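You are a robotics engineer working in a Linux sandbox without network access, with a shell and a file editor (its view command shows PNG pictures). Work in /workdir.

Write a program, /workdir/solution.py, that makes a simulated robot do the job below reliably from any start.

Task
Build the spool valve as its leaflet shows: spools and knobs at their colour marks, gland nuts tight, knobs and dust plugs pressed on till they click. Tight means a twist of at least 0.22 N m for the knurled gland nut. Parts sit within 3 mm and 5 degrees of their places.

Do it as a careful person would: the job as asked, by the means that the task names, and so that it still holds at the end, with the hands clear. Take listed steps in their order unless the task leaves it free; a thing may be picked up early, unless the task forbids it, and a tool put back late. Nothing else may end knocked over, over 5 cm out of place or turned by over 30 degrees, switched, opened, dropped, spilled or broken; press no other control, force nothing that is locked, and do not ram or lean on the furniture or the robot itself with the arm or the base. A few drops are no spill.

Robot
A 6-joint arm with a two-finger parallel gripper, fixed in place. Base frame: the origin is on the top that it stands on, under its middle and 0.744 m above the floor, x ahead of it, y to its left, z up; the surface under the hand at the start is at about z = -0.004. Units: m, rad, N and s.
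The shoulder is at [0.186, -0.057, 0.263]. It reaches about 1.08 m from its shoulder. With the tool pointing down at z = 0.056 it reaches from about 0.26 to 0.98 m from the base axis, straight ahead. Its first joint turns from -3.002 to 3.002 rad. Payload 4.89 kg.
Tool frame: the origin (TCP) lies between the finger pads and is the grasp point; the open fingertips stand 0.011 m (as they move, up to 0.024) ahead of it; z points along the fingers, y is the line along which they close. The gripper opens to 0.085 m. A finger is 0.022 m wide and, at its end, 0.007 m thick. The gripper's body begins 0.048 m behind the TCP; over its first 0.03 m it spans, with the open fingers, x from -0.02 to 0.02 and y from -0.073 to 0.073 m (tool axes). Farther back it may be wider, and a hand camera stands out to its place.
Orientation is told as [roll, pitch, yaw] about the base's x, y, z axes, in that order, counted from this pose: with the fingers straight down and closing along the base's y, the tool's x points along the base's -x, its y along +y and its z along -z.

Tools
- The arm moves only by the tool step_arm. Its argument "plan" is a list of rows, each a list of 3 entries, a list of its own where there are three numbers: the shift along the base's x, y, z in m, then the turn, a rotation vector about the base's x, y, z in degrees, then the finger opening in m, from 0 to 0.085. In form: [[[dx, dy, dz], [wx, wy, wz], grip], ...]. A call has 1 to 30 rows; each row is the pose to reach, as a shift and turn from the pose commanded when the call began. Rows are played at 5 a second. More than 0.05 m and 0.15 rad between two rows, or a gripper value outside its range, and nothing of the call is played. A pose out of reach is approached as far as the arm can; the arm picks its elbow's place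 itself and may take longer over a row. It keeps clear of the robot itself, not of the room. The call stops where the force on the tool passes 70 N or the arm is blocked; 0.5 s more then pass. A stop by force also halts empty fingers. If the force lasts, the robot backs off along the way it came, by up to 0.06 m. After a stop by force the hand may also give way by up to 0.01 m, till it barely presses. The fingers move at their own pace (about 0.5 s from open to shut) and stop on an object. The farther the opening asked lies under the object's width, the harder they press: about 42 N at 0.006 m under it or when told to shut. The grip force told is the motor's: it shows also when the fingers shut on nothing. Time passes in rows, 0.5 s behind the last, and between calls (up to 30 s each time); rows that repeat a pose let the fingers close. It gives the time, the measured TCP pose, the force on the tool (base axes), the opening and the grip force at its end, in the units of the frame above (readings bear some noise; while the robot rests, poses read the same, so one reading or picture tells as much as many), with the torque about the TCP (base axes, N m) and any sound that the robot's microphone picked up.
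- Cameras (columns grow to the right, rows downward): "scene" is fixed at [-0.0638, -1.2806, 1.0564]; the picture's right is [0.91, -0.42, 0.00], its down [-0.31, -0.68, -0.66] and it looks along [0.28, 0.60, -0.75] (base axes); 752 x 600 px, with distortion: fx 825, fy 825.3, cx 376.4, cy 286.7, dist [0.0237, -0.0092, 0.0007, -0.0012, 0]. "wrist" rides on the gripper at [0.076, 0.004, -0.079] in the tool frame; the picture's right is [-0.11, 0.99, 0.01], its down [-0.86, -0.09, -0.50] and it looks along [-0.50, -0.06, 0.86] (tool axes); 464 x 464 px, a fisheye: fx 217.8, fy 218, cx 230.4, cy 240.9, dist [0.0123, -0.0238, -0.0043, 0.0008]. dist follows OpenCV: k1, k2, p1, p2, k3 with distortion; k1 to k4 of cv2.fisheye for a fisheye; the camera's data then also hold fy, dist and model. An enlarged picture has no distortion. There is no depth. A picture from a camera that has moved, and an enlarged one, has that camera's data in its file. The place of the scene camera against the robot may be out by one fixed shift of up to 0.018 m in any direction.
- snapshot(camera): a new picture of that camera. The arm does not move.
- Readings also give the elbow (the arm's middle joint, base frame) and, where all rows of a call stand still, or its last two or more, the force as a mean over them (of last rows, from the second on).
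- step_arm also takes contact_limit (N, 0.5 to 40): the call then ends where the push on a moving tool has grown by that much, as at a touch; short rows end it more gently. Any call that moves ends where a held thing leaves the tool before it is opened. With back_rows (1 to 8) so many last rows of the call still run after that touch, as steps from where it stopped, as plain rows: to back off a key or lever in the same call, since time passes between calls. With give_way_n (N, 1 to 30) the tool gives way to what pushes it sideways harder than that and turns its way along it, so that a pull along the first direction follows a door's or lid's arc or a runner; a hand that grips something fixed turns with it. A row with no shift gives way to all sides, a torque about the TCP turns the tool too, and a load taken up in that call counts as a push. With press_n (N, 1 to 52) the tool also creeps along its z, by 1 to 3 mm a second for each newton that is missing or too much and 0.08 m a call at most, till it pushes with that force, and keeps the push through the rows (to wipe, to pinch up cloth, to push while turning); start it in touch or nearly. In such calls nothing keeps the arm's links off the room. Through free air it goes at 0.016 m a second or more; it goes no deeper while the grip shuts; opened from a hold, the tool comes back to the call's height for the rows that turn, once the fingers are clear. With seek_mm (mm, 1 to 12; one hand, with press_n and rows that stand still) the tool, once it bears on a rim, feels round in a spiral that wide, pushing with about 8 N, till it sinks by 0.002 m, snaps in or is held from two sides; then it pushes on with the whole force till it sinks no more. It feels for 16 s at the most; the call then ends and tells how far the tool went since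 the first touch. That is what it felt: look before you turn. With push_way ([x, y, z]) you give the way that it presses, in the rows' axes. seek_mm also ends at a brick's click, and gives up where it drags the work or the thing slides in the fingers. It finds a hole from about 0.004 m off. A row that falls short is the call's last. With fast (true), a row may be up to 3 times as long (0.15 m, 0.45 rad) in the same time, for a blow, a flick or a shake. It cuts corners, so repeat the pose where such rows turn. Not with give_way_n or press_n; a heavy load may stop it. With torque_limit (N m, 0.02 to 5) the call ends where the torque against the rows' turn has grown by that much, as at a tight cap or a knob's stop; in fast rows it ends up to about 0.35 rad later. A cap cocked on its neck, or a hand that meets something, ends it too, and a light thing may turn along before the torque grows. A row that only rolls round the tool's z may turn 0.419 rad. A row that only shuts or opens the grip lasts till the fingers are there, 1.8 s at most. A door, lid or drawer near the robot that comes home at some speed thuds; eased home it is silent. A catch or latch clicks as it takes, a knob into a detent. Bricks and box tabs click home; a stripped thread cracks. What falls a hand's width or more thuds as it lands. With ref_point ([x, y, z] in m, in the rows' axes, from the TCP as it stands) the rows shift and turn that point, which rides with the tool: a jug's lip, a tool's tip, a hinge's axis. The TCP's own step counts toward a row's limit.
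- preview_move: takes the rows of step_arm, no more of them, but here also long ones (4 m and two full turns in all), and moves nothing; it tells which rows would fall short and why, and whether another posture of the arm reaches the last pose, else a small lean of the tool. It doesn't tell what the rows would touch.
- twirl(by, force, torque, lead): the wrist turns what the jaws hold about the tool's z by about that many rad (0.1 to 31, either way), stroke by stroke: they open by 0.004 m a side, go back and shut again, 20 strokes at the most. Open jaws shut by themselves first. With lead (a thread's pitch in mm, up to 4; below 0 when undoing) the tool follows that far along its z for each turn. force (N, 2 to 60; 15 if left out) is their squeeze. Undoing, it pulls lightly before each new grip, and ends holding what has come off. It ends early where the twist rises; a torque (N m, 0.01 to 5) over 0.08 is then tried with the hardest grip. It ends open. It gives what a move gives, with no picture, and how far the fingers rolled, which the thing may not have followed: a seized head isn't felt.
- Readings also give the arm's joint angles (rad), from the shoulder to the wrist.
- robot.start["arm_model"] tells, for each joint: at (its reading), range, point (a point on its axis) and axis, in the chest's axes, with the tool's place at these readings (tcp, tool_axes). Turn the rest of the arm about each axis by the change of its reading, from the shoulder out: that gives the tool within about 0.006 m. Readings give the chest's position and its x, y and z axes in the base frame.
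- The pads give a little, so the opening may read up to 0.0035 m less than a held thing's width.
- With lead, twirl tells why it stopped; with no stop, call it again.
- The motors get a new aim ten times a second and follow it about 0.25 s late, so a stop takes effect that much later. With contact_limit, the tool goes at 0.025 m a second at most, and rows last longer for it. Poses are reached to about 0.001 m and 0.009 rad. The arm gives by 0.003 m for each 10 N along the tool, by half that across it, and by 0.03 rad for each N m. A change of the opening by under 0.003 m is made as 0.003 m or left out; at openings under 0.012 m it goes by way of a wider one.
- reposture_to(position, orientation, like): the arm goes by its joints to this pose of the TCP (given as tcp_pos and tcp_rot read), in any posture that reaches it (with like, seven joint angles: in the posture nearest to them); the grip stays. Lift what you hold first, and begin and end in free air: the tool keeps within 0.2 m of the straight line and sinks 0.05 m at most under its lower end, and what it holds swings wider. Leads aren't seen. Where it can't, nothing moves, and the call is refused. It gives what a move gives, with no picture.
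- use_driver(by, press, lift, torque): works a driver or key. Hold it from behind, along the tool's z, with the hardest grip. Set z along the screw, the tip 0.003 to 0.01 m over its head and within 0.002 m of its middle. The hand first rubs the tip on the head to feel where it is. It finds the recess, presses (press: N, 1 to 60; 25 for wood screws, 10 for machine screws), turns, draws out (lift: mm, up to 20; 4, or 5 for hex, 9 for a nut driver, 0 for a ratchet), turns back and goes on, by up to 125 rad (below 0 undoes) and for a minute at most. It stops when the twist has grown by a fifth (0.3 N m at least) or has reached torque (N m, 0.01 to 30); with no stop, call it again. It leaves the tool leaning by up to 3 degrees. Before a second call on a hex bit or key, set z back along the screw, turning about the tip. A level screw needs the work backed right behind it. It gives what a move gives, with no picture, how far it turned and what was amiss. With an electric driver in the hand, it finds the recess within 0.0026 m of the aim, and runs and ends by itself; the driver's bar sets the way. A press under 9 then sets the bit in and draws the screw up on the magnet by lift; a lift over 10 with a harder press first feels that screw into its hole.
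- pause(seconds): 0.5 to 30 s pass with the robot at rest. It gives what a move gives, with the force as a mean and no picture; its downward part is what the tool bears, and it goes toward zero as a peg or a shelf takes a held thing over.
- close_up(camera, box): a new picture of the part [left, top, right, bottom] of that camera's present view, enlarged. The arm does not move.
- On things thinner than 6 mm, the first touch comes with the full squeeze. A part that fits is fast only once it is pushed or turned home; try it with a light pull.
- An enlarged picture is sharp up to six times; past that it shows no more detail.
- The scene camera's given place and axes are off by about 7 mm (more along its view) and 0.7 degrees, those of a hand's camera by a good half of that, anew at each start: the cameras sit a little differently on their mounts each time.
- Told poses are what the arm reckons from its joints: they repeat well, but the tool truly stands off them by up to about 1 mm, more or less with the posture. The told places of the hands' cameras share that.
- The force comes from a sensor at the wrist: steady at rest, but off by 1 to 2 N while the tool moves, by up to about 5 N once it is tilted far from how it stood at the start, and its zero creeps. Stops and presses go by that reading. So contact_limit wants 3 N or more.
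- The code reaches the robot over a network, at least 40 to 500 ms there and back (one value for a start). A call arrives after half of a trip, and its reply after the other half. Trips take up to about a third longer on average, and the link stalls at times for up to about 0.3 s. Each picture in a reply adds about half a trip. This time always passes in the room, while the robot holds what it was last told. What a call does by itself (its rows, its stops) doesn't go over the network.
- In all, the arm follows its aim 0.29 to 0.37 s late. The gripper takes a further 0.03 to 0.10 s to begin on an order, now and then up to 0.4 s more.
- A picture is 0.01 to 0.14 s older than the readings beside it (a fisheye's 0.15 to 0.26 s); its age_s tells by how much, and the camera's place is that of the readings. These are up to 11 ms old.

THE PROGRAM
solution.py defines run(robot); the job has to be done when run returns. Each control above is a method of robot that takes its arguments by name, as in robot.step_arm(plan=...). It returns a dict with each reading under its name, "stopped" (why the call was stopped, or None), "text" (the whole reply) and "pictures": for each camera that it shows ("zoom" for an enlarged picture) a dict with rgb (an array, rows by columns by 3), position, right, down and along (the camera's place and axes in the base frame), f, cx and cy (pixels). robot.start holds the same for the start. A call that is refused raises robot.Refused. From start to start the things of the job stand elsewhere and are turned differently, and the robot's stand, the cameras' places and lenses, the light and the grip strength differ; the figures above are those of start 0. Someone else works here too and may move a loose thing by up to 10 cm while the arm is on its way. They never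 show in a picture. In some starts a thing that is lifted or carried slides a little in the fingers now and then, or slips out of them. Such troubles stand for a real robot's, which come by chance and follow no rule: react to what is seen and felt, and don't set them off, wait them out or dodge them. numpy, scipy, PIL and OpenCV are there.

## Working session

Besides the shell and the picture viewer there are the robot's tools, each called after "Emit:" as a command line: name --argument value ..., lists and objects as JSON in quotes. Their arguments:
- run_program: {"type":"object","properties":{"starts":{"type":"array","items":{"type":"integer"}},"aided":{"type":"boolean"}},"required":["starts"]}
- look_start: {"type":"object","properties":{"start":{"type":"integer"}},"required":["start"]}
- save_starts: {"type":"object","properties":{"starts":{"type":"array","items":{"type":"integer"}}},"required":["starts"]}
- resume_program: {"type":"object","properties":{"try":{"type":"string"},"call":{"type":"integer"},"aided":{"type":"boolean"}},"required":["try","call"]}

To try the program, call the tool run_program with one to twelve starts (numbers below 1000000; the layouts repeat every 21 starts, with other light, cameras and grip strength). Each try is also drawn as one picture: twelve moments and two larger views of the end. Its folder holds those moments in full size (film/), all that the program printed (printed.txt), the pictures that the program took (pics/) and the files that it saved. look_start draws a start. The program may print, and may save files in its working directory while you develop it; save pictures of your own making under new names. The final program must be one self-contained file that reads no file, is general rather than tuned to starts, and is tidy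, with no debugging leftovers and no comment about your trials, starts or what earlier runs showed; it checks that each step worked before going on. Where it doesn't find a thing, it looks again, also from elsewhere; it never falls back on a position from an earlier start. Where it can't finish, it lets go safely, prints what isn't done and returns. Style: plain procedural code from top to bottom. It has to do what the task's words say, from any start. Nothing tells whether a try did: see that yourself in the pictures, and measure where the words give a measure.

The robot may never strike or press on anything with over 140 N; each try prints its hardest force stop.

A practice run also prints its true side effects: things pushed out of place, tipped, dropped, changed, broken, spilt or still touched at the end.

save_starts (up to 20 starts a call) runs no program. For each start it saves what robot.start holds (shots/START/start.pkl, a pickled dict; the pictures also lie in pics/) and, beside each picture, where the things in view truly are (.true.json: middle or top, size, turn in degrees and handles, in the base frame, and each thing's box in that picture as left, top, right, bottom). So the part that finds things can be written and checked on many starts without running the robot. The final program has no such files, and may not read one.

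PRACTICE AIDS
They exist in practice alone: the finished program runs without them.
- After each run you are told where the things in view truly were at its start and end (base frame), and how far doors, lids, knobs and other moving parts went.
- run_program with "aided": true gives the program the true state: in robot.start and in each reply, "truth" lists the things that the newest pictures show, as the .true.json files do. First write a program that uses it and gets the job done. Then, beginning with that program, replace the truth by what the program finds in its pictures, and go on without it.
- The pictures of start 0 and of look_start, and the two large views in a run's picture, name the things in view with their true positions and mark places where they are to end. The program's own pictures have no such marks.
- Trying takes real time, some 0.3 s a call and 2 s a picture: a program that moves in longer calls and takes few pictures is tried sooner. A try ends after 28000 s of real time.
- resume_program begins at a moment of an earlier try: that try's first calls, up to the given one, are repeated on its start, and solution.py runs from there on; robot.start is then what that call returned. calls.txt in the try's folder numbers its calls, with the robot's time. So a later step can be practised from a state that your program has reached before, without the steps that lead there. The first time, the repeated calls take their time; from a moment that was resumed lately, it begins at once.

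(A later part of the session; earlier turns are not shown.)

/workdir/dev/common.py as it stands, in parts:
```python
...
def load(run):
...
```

```bash
cd /workdir && ls runs/023_start52/pics | head -5; cat > dev/t54.py <<'EOF'
import cv2,json,sys,numpy as np
L={10:(0.592,-0.5,0.122,-92),11:(0.743,0.072,0.133,-44),12:(0.614,-0.621,0.123,-82),13:(0.683,-0.473,0.124,-79),14:(0.685,-0.57,0.121,-78),15:(0.519,-0.657,0.136,177)}
L.update(eval(sys.argv[1]))
ims=[]
for run in sys.argv[2:]:
    s=int(run.split('start')[1]); x,y,z,a=L[s%21]; a=np.radians(a)
    im=cv2.imread(f'runs/{run}/pics/000_scene.png'); c=json.load(open(f'runs/{run}/pics/000_scene.json'))
    u=np.array([np.cos(a),np.sin(a),0]); b=np.cross([0,0,1],u); v=b*0.42+np.array([0,0,0.9])
    U,V=np.meshgrid(np.linspace(-.21,.21,520),np.linspace(.16,-.16,400))
    P=np.array([x,y,z])+U[...,None]*u+V[...,None]*v-c['position']
    q=P@np.array([c['right'],c['down'],c['along']]).T
    m=np.float32(q[...,:2]/q[...,2:]*c['f']+[c['cx'],c['cy']])
    o=cv2.remap(im,m,None,cv2.INTER_CUBIC); cv2.putText(o,str(s),(5,25),0,0.8,(0,0,255),2); ims.append(o)
while len(ims)%3: ims.append(ims[0]*0)
cv2.imwrite('v/a.png',np.vstack([np.hstack(ims[k:k+3]) for k in range(0,len(ims),3)]))
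EOF
python dev/t54.py '{}' 023_start52 023_start53 023_start54 023_start55 023_start56 023_start57 2>&1 | tail -3
```

```text
000_scene.json
000_scene.png
000_wrist.json
000_wrist.png
002_zoom.json
```

View /workdir/v/a.png

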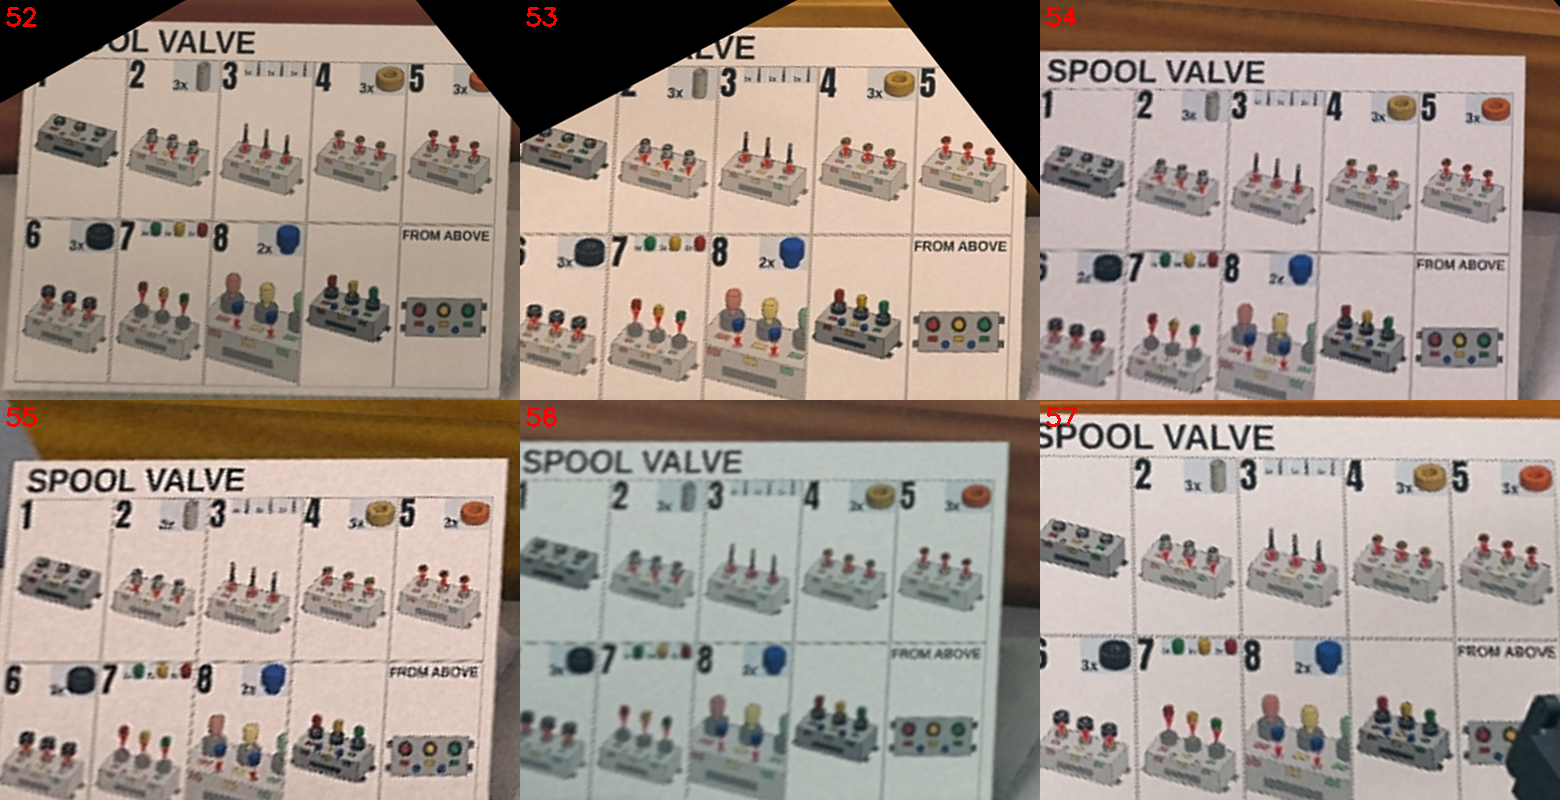

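Emit:
run_program --starts '[16,17,18,19,20,71,72]'

```text
start 16: the program ran to its end; ended at 1085 s after 448 calls; force stops 0; side effects: none; picture: runs/024_start16/film.png
truly, at the start (base frame, m): steel sleeve middle [0.353, -0.372, 0.021], turned -165.0 degrees; brass guide bush middle [0.278, -0.733, 0.001], turned 128.0 degrees; seal ring middle [0.458, -0.898, 0.0], turned -123.0 degrees; red-banded spool middle [0.448, -0.341, 0.052], turned 93.0 degrees; steel sleeve middle [0.264, -0.557, 0.021], turned 126.0 degrees; brass guide bush middle [0.225, -0.46, 0.001], turned 52.0 degrees; seal ring middle [0.175, -0.586, 0.0], turned -25.0 degrees; yellow-banded spool middle [0.419, -0.239, 0.052], turned 13.0 degrees; steel sleeve middle [0.29, -0.377, 0.021], turned -54.0 degrees; brass guide bush middle [0.222, -0.354, 0.001], turned -98.0 degrees; seal ring middle [0.419, -0.497, 0.0], turned -146.0 degrees; green-banded spool middle [0.434, -0.29, 0.052], turned 74.0 degrees; knurled gland nut middle [0.408, -0.728, 0.006], turned -135.0 degrees; red knob middle [0.374, -0.84, 0.01], turned 3.0 degrees; knurled gland nut middle [0.317, -0.791, 0.006], turned 109.0 degrees; yellow knob middle [0.225, -0.72, 0.01], turned -12.0 degrees
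truly, at the end (base frame, m): red-banded spool middle [0.346, -0.495, 0.054], turned 103.0 degrees; yellow-banded spool middle [0.349, -0.56, 0.053], turned 13.0 degrees; green-banded spool middle [0.351, -0.625, 0.054], turned 76.0 degrees; knurled gland nut middle [0.349, -0.56, 0.067], turned -169.0 degrees; red knob middle [0.346, -0.495, 0.106], turned 2.0 degrees; knurled gland nut middle [0.346, -0.495, 0.067], turned 49.0 degrees; yellow knob middle [0.349, -0.56, 0.106], turned -12.0 degrees; knurled gland nut middle [0.351, -0.626, 0.067], turned 39.0 degrees; green knob middle [0.351, -0.626, 0.106], turned -127.0 degrees; dust plug middle [0.299, -0.53, 0.058], turned -101.0 degrees; dust plug middle [0.302, -0.595, 0.058], turned -56.0 degrees; valve leaflet middle [0.601, -0.656, 0.12], turned -86.0 degrees; spool holder middle [0.434, -0.29, 0.011], turned -75.0 degrees
The valve is built.

start 17: the program ran to its end; ended at 1299 s after 460 calls; force stops 0; side effects: none; picture: runs/024_start17/film.png
truly, at the start (base frame, m): steel sleeve middle [0.295, -0.402, 0.016], turned 89.0 degrees; brass guide bush middle [0.222, -0.854, -0.003], turned 108.0 degrees; seal ring middle [0.195, -0.33, -0.004], turned 121.0 degrees; red-banded spool middle [0.359, -0.335, 0.046], turned -45.0 degrees; steel sleeve middle [0.127, -0.451, 0.016], turned 160.0 degrees; brass guide bush middle [0.296, -0.257, -0.003], turned 68.0 degrees; seal ring middle [0.179, -0.851, -0.004], turned -146.0 degrees; yellow-banded spool middle [0.369, -0.285, 0.046], turned 33.0 degrees; steel sleeve middle [0.316, -0.477, 0.016], turned -8.0 degrees; brass guide bush middle [0.172, -0.522, -0.003], turned -159.0 degrees; seal ring middle [0.187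, -0.409, -0.004], turned 164.0 degrees; green-banded spool middle [0.349, -0.385, 0.046], turned -42.0 degrees; knurled gland nut middle [0.233, -0.804, 0.002], turned 92.0 degrees; red knob middle [0.319, -0.937, 0.005], turned -115.0 degrees; knurled gland nut middle [0.327, -0.791, 0.002], turned 101.0 degrees; yellow knob middle [0.126, -0.822, 0.005], turned -79.0 degrees
truly, at the end (base frame, m): knurled gland nut middle [0.276, -0.531, 0.061], turned -138.0 degrees; red knob middle [0.276, -0.531, 0.098], turned 175.0 degrees; knurled gland nut middle [0.274, -0.594, 0.061], turned -94.0 degrees; yellow knob middle [0.274, -0.595, 0.098], turned -79.0 degrees; knurled gland nut middle [0.272, -0.658, 0.061], turned 21.0 degrees; green knob middle [0.272, -0.657, 0.098], turned -97.0 degrees; dust plug middle [0.227, -0.625, 0.052], turned -141.0 degrees; dust plug middle [0.229, -0.561, 0.052], turned 133.0 degrees; valve leaflet middle [0.529, -0.7, 0.131], turned -87.0 degrees; spool holder middle [0.359, -0.335, 0.006], turned -101.0 degrees
The valve is built.

start 18: the program ran to its end; ended at 1331 s after 571 calls; force stops 0; side effects: none; picture: runs/024_start18/film.png
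truly, at the start (base frame, m): steel sleeve middle [0.487, -0.558, 0.017], turned 45.0 degrees; brass guide bush middle [0.237, -0.606, -0.003], turned 135.0 degrees; seal ring middle [0.39, -0.373, -0.004], turned 73.0 degrees; red-banded spool middle [0.302, -0.293, 0.047], turned -15.0 degrees; steel sleeve middle [0.24, -0.412, 0.017], turned -108.0 degrees; brass guide bush middle [0.419, -0.497, -0.003], turned 59.0 degrees; seal ring middle [0.439, -0.532, -0.004], turned -137.0 degrees; yellow-banded spool middle [0.292, -0.24, 0.047], turned -131.0 degrees; steel sleeve middle [0.453, -0.462, 0.017], turned 154.0 degrees; brass guide bush middle [0.251, -0.483, -0.003], turned 6.0 degrees; seal ring middle [0.212, -0.698, -0.004], turned -46.0 degrees; green-banded spool middle [0.312, -0.345, 0.047], turned 11.0 degrees; knurled gland nut middle [0.436, -0.667, 0.002], turned -93.0 degrees; red knob middle [0.271, -0.687, 0.006], turned -68.0 degrees; knurled gland nut middle [0.298, -0.788, 0.002], turned 68.0 degrees; yellow knob middle [0.508, -0.722, 0.006], turned 50.0 degrees
truly, at the end (base frame, m): red-banded spool middle [0.36, -0.46, 0.049], turned -15.0 degrees; yellow-banded spool middle [0.367, -0.526, 0.049], turned -131.0 degrees; green-banded spool middle [0.373, -0.591, 0.049], turned 12.0 degrees; knurled gland nut middle [0.367, -0.526, 0.063], turned -118.0 degrees; red knob middle [0.36, -0.461, 0.102], turned -69.0 degrees; knurled gland nut middle [0.36, -0.46, 0.063], turned 119.0 degrees; yellow knob middle [0.367, -0.526, 0.102], turned 50.0 degrees; knurled gland nut middle [0.373, -0.591, 0.063], turned -160.0 degrees; green knob middle [0.373, -0.591, 0.102], turned -175.0 degrees; dust plug middle [0.315, -0.498, 0.054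], turned -167.0 degrees; dust plug middle [0.322, -0.564, 0.054], turned -160.0 degrees; valve leaflet middle [0.62, -0.444, 0.12], turned -84.0 degrees; spool holder middle [0.302, -0.293, 0.006], turned -79.0 degrees
The valve is built.

start 19: the program ran to its end; ended at 1212 s after 439 calls; force stops 0; side effects: none; picture: runs/024_start19/film.png
truly, at the start (base frame, m): steel sleeve middle [0.668, 0.179, 0.017], turned -141.0 degrees; brass guide bush middle [0.664, 0.353, -0.003], turned -158.0 degrees; seal ring middle [0.851, 0.13, -0.004], turned 69.0 degrees; red-banded spool middle [0.389, 0.365, 0.047], turned 119.0 degrees; steel sleeve middle [0.705, 0.165, 0.017], turned -105.0 degrees; brass guide bush middle [0.324, 0.363, -0.003], turned -28.0 degrees; seal ring middle [0.455, 0.234, -0.004], turned 9.0 degrees; yellow-banded spool middle [0.482, 0.31, 0.047], turned -29.0 degrees; steel sleeve middle [0.411, 0.221, 0.017], turned 152.0 degrees; brass guide bush middle [0.6, 0.375, -0.003], turned -64.0 degrees; seal ring middle [0.497, 0.174, -0.004], turned 57.0 degrees; green-banded spool middle [0.436, 0.338, 0.047], turned 19.0 degrees; knurled gland nut middle [0.548, 0.08, 0.001], turned 110.0 degrees; red knob middle [0.939, 0.21, 0.005], turned 5.0 degrees; knurled gland nut middle [0.983, 0.124, 0.001], turned 39.0 degrees; yellow knob middle [0.915, 0.171, 0.005], turned 173.0 degrees
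truly, at the end (base frame, m): knurled gland nut middle [0.591, 0.271, 0.063], turned 137.0 degrees; red knob middle [0.591, 0.271, 0.103], turned 15.0 degrees; knurled gland nut middle [0.657, 0.267, 0.063], turned 1.0 degrees; yellow knob middle [0.657, 0.266, 0.103], turned 172.0 degrees; knurled gland nut middle [0.724, 0.262, 0.063], turned 55.0 degrees; green knob middle [0.723, 0.262, 0.103], turned -1.0 degrees; dust plug middle [0.687, 0.215, 0.054], turned 174.0 degrees; dust plug middle [0.621, 0.22, 0.054], turned 38.0 degrees; spool holder middle [0.436, 0.338, 0.006], turned -31.0 degrees; valve leaflet middle [0.598, 0.551, 0.128], turned 2.0 degrees
The valve is built.

start 20: the program ran to its end; ended at 1005 s after 407 calls; force stops 0; side effects: none; picture: runs/024_start20/film.png
truly, at the start (base frame, m): steel sleeve middle [0.204, -0.396, 0.023], turned -79.0 degrees; brass guide bush middle [0.43, -0.445, 0.004], turned -55.0 degrees; seal ring middle [0.331, -0.172, 0.003], turned -50.0 degrees; red-banded spool middle [0.395, -0.128, 0.052], turned 47.0 degrees; steel sleeve middle [0.401, -0.363, 0.023], turned 79.0 degrees; brass guide bush middle [0.482, -0.207, 0.004], turned -122.0 degrees; seal ring middle [0.451, -0.388, 0.003], turned 160.0 degrees; yellow-banded spool middle [0.392, -0.179, 0.052], turned 51.0 degrees; steel sleeve middle [0.326, -0.253, 0.023], turned -71.0 degrees; brass guide bush middle [0.457, -0.724, 0.004], turned -147.0 degrees; seal ring middle [0.221, -0.781, 0.003], turned 94.0 degrees; green-banded spool middle [0.389, -0.231, 0.052], turned -110.0 degrees; knurled gland nut middle [0.396, -0.567, 0.008], turned -35.0 degrees; red knob middle [0.218, -0.592, 0.012], turned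 1.0 degrees; knurled gland nut middle [0.186, -0.498, 0.008], turned -70.0 degrees; yellow knob middle [0.359, -0.636, 0.012], turned -68.0 degrees
truly, at the end (base frame, m): red-banded spool middle [0.349, -0.363, 0.054], turned 46.0 degrees; yellow-banded spool middle [0.351, -0.427, 0.054], turned 51.0 degrees; green-banded spool middle [0.354, -0.491, 0.054], turned -109.0 degrees; knurled gland nut middle [0.354, -0.491, 0.068], turned 142.0 degrees; red knob middle [0.349, -0.363, 0.106], turned 1.0 degrees; knurled gland nut middle [0.349, -0.364, 0.068], turned 80.0 degrees; yellow knob middle [0.351, -0.427, 0.106], turned -68.0 degrees; knurled gland nut middle [0.351, -0.427, 0.068], turned -112.0 degrees; green knob middle [0.354, -0.491, 0.106], turned 52.0 degrees; dust plug middle [0.303, -0.397, 0.059], turned 114.0 degrees; dust plug middle [0.306, -0.461, 0.059], turned 150.0 degrees; valve leaflet middle [0.631, -0.387, 0.132], turned -92.0 degrees; spool holder middle [0.392, -0.179, 0.013], turned -93.0 degrees
The valve is built.

start 71: the program ran to its end; ended at 1058 s after 463 calls; force stops 0; side effects: none; picture: runs/024_start71/film.png
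truly, at the start (base frame, m): steel sleeve middle [0.792, -0.246, 0.017], turned 125.0 degrees; brass guide bush middle [0.47, -0.04, -0.003], turned 15.0 degrees; seal ring middle [0.697, -0.131, -0.004], turned 16.0 degrees; red-banded spool middle [0.513, 0.019, 0.047], turned 66.0 degrees; steel sleeve middle [0.474, -0.194, 0.017], turned -147.0 degrees; brass guide bush middle [0.778, -0.536, -0.003], turned 136.0 degrees; seal ring middle [0.871, -0.332, -0.004], turned -93.0 degrees; yellow-banded spool middle [0.595, -0.05, 0.047], turned -121.0 degrees; steel sleeve middle [0.389, -0.114, 0.017], turned 164.0 degrees; brass guide bush middle [0.427, -0.134, -0.003], turned -54.0 degrees; seal ring middle [0.642, -0.34, -0.004], turned 155.0 degrees; green-banded spool middle [0.554, -0.015, 0.047], turned -72.0 degrees; knurled gland nut middle [0.529, -0.273, 0.002], turned -32.0 degrees; red knob middle [0.769, -0.337, 0.005], turned 17.0 degrees; knurled gland nut middle [0.841, -0.485, 0.002], turned 43.0 degrees; yellow knob middle [0.631, -0.433, 0.005], turned 134.0 degrees
truly, at the end (base frame, m): red-banded spool middle [0.631, -0.162, 0.049], turned 66.0 degrees; yellow-banded spool middle [0.68, -0.207, 0.049], turned -121.0 degrees; green-banded spool middle [0.728, -0.252, 0.049], turned -73.0 degrees; knurled gland nut middle [0.632, -0.162, 0.063], turned 179.0 degrees; red knob middle [0.631, -0.162, 0.102], turned -53.0 degrees; knurled gland nut middle [0.68, -0.207, 0.063], turned 167.0 degrees; yellow knob middle [0.68, -0.207, 0.102], turned 134.0 degrees; knurled gland nut middle [0.728, -0.252, 0.063], turned 39.0 degrees; green knob middle [0.728, -0.252, 0.102], turned 75.0 degrees; dust plug middle [0.671, -0.265, 0.054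], turned -173.0 degrees; dust plug middle [0.623, -0.22, 0.054], turned 27.0 degrees; spool holder middle [0.554, -0.015, 0.006], turned -40.0 degrees; valve leaflet middle [0.906, -0.019, 0.129], turned -46.0 degrees
The valve is built.

start 72: the program ran to its end; ended at 1022 s after 396 calls; force stops 0; side effects: none; picture: runs/024_start72/film.png
truly, at the start (base frame, m): steel sleeve middle [0.331, -0.191, 0.022], turned -71.0 degrees; brass guide bush middle [0.183, -0.227, 0.003], turned -58.0 degrees; seal ring middle [0.316, -0.729, 0.002], turned -159.0 degrees; red-banded spool middle [0.417, -0.315, 0.052], turned 90.0 degrees; steel sleeve middle [0.327, -0.329, 0.022], turned -169.0 degrees; brass guide bush middle [0.406, -0.734, 0.003], turned -98.0 degrees; seal ring middle [0.353, -0.254, 0.002], turned 146.0 degrees; yellow-banded spool middle [0.399, -0.363, 0.052], turned 126.0 degrees; steel sleeve middle [0.211, -0.385, 0.022], turned 35.0 degrees; brass guide bush middle [0.412, -0.492, 0.003], turned -120.0 degrees; seal ring middle [0.294, -0.376, 0.002], turned -160.0 degrees; green-banded spool middle [0.435, -0.267, 0.052], turned 80.0 degrees; knurled gland nut middle [0.238, -0.767, 0.008], turned -134.0 degrees; red knob middle [0.296, -0.797, 0.011], turned 84.0 degrees; knurled gland nut middle [0.272, -0.697, 0.008], turned 163.0 degrees; yellow knob middle [0.124, -0.66, 0.011], turned 72.0 degrees
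truly, at the end (base frame, m): red-banded spool middle [0.308, -0.459, 0.053], turned 96.0 degrees; yellow-banded spool middle [0.303, -0.523, 0.053], turned 126.0 degrees; green-banded spool middle [0.299, -0.586, 0.054], turned 80.0 degrees; knurled gland nut middle [0.308, -0.459, 0.067], turned -92.0 degrees; red knob middle [0.308, -0.459, 0.105], turned 83.0 degrees; knurled gland nut middle [0.299, -0.586, 0.067], turned -166.0 degrees; yellow knob middle [0.303, -0.523, 0.105], turned 121.0 degrees; knurled gland nut middle [0.303, -0.523, 0.067], turned 140.0 degrees; green knob middle [0.299, -0.586, 0.105], turned 101.0 degrees; dust plug middle [0.255, -0.551, 0.058], turned 70.0 degrees; dust plug middle [0.259, -0.488, 0.058], turned 67.0 degrees; spool holder middle [0.417, -0.315, 0.012], turned -110.0 degrees; valve leaflet middle [0.604, -0.55, 0.131], turned -94.0 degrees
The valve is built.
```

```bash
cd /workdir && python dev/t54.py '{16:(0.601,-0.656,0.12,-86),17:(0.529,-0.7,0.131,-87),18:(0.62,-0.444,0.12,-84),19:(0.598,0.551,0.128,2),20:(0.631,-0.387,0.132,-92)}' 024_start16 024_start17 024_start18 024_start19 024_start20 && python - <<'EOF'
import cv2,glob,numpy as np
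a=cv2.imread('v/a.png'); cv2.imwrite('v/leaflets.png',cv2.resize(a,None,fx=0.75,fy=0.75,interpolation=cv2.INTER_AREA))
ims=[]
for d in sorted(glob.glob('runs/02[34]_*')):
    f=cv2.imread(d+'/film.png'); o=cv2.resize(f[680:860,850:1090],None,fx=1.3,fy=1.3,interpolation=cv2.INTER_CUBIC)
    cv2.putText(o,d.split('start')[1],(4,22),0,0.8,(0,0,255),2); ims.append(o)
ims.append(ims[0]*0)
cv2.imwrite('v/ends.png',np.vstack([np.hstack(ims[k:k+5]) for k in range(0,15,5)]))
EOF
for d in runs/023_* runs/024_*; do echo $d slips $(grep -c pause $d/calls.txt) snapshots $(grep -c snapshot $d/calls.txt) twirls $(grep -c twirl $d/calls.txt) $(cmp -s $d/solution.py solution.py && echo same-file); done; md5sum solution.py; grep -n "open(\|pickle\|print(\|#" solution.py | grep -v "# ------" | cut -c1-160
```

```text
runs/023_start12 slips 0 snapshots 28 twirls 3 same-file
runs/023_start52 slips 4 snapshots 52 twirls 6 same-file
runs/023_start53 slips 0 snapshots 28 twirls 3 same-file
runs/023_start54 slips 0 snapshots 28 twirls 3 same-file
runs/023_start55 slips 2 snapshots 44 twirls 6 same-file
runs/023_start56 slips 0 snapshots 28 twirls 3 same-file
runs/023_start57 slips 0 snapshots 20 twirls 6 same-file
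runs/024_start16 slips 0 snapshots 28 twirls 6 same-file
runs/024_start17 slips 0 snapshots 28 twirls 6 same-file
runs/024_start18 slips 2 snapshots 56 twirls 3 same-file
runs/024_start19 slips 0 snapshots 20 twirls 3 same-file
runs/024_start20 slips 0 snapshots 20 twirls 3 same-file
runs/024_start71 slips 0 snapshots 28 twirls 3 same-file
runs/024_start72 slips 0 snapshots 20 twirls 3 same-file
c3c31c2bc5316b048286cf94c831aa93  solution.py
19:# Half sections of the parts: (radius, height above the foot) in millimetres.
40:# How the parts look: hue and its leeway in degrees, least and most saturation; share of the outline that shows.
46:# Where a part is held, the best hold first, in millimetres: height over its foot, fingertips past that,
47:# and the heights between which its side can be gripped.
52:# Heights of a part's foot over the mouth of its neck or port, in millimetres:
53:# where it may first touch, where it is surely in, and where it is home.
59:# The spools' rack at scale 1.
63:# The valve body at scale 1, from the middle colour mark: along the row, towards the necks, up.
72:# The arm: TCP to the wrist's middle, wrist link, sideways offset, usable span, usable roll.
82:# Where the marks are viewed from to calibrate the wrist camera: swing, shift to the side, height.
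87:# The searches for a lost part, one after the other: how much wider and higher than the first survey.
413:        # Rows count from the commanded pose, which is not told: it is tracked, and drawn to the readings.
1739:        print("The valve is built.")
1742:        print(f"Stopped, because {trouble}. Not done: {', '.join(undone) or 'the whole valve'}.")
```

View /workdir/v/ends.png

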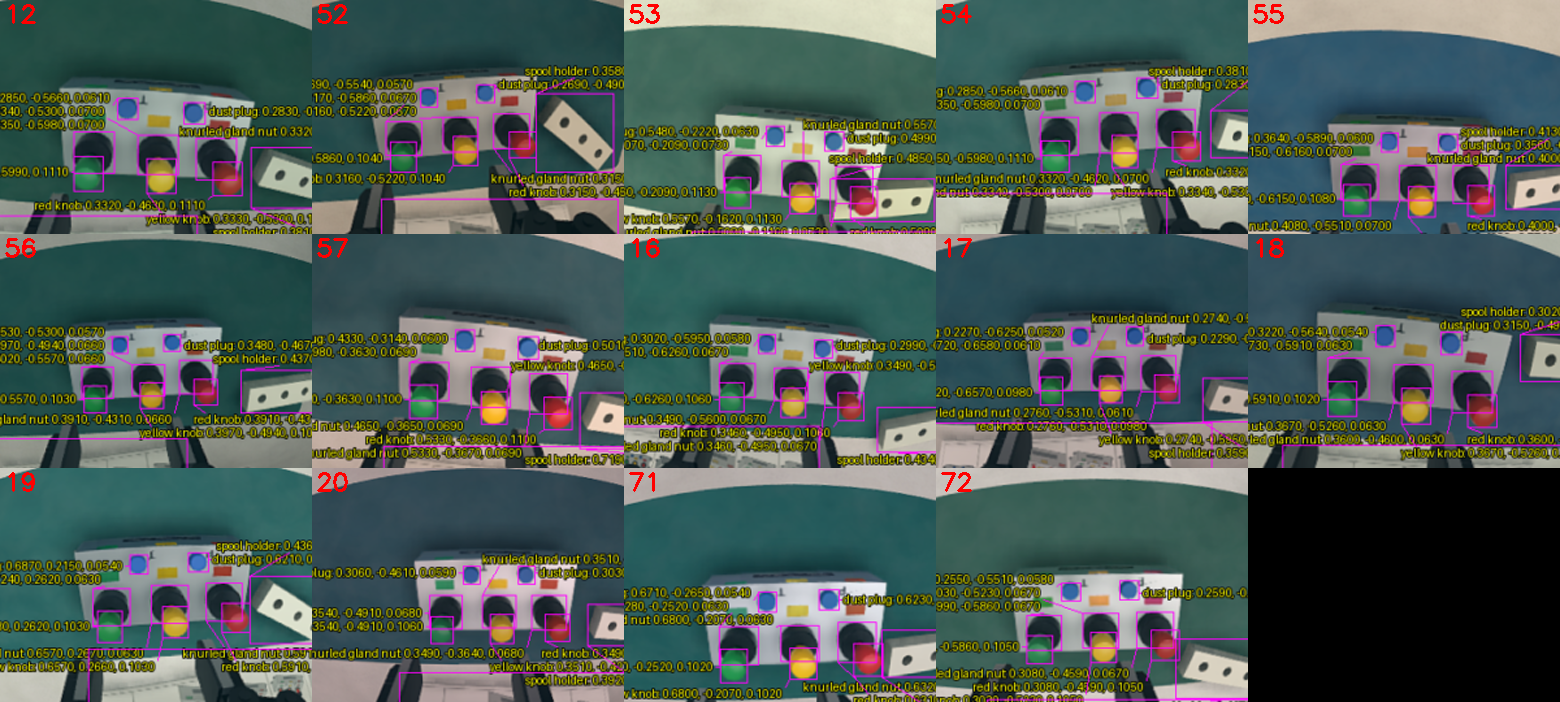

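View /workdir/v/leaflets.png

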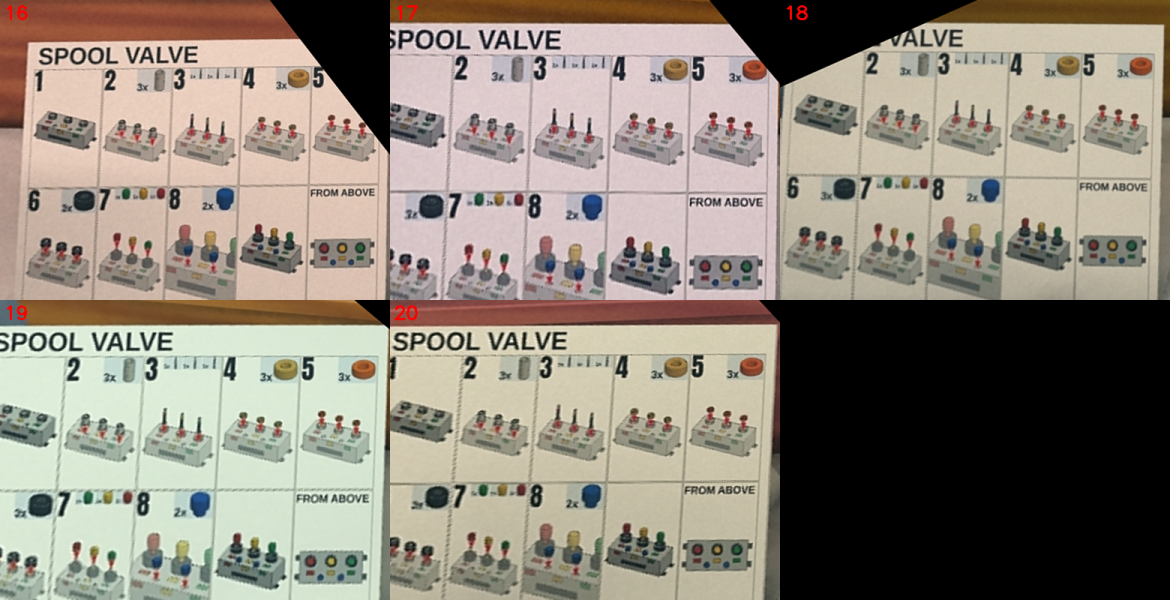

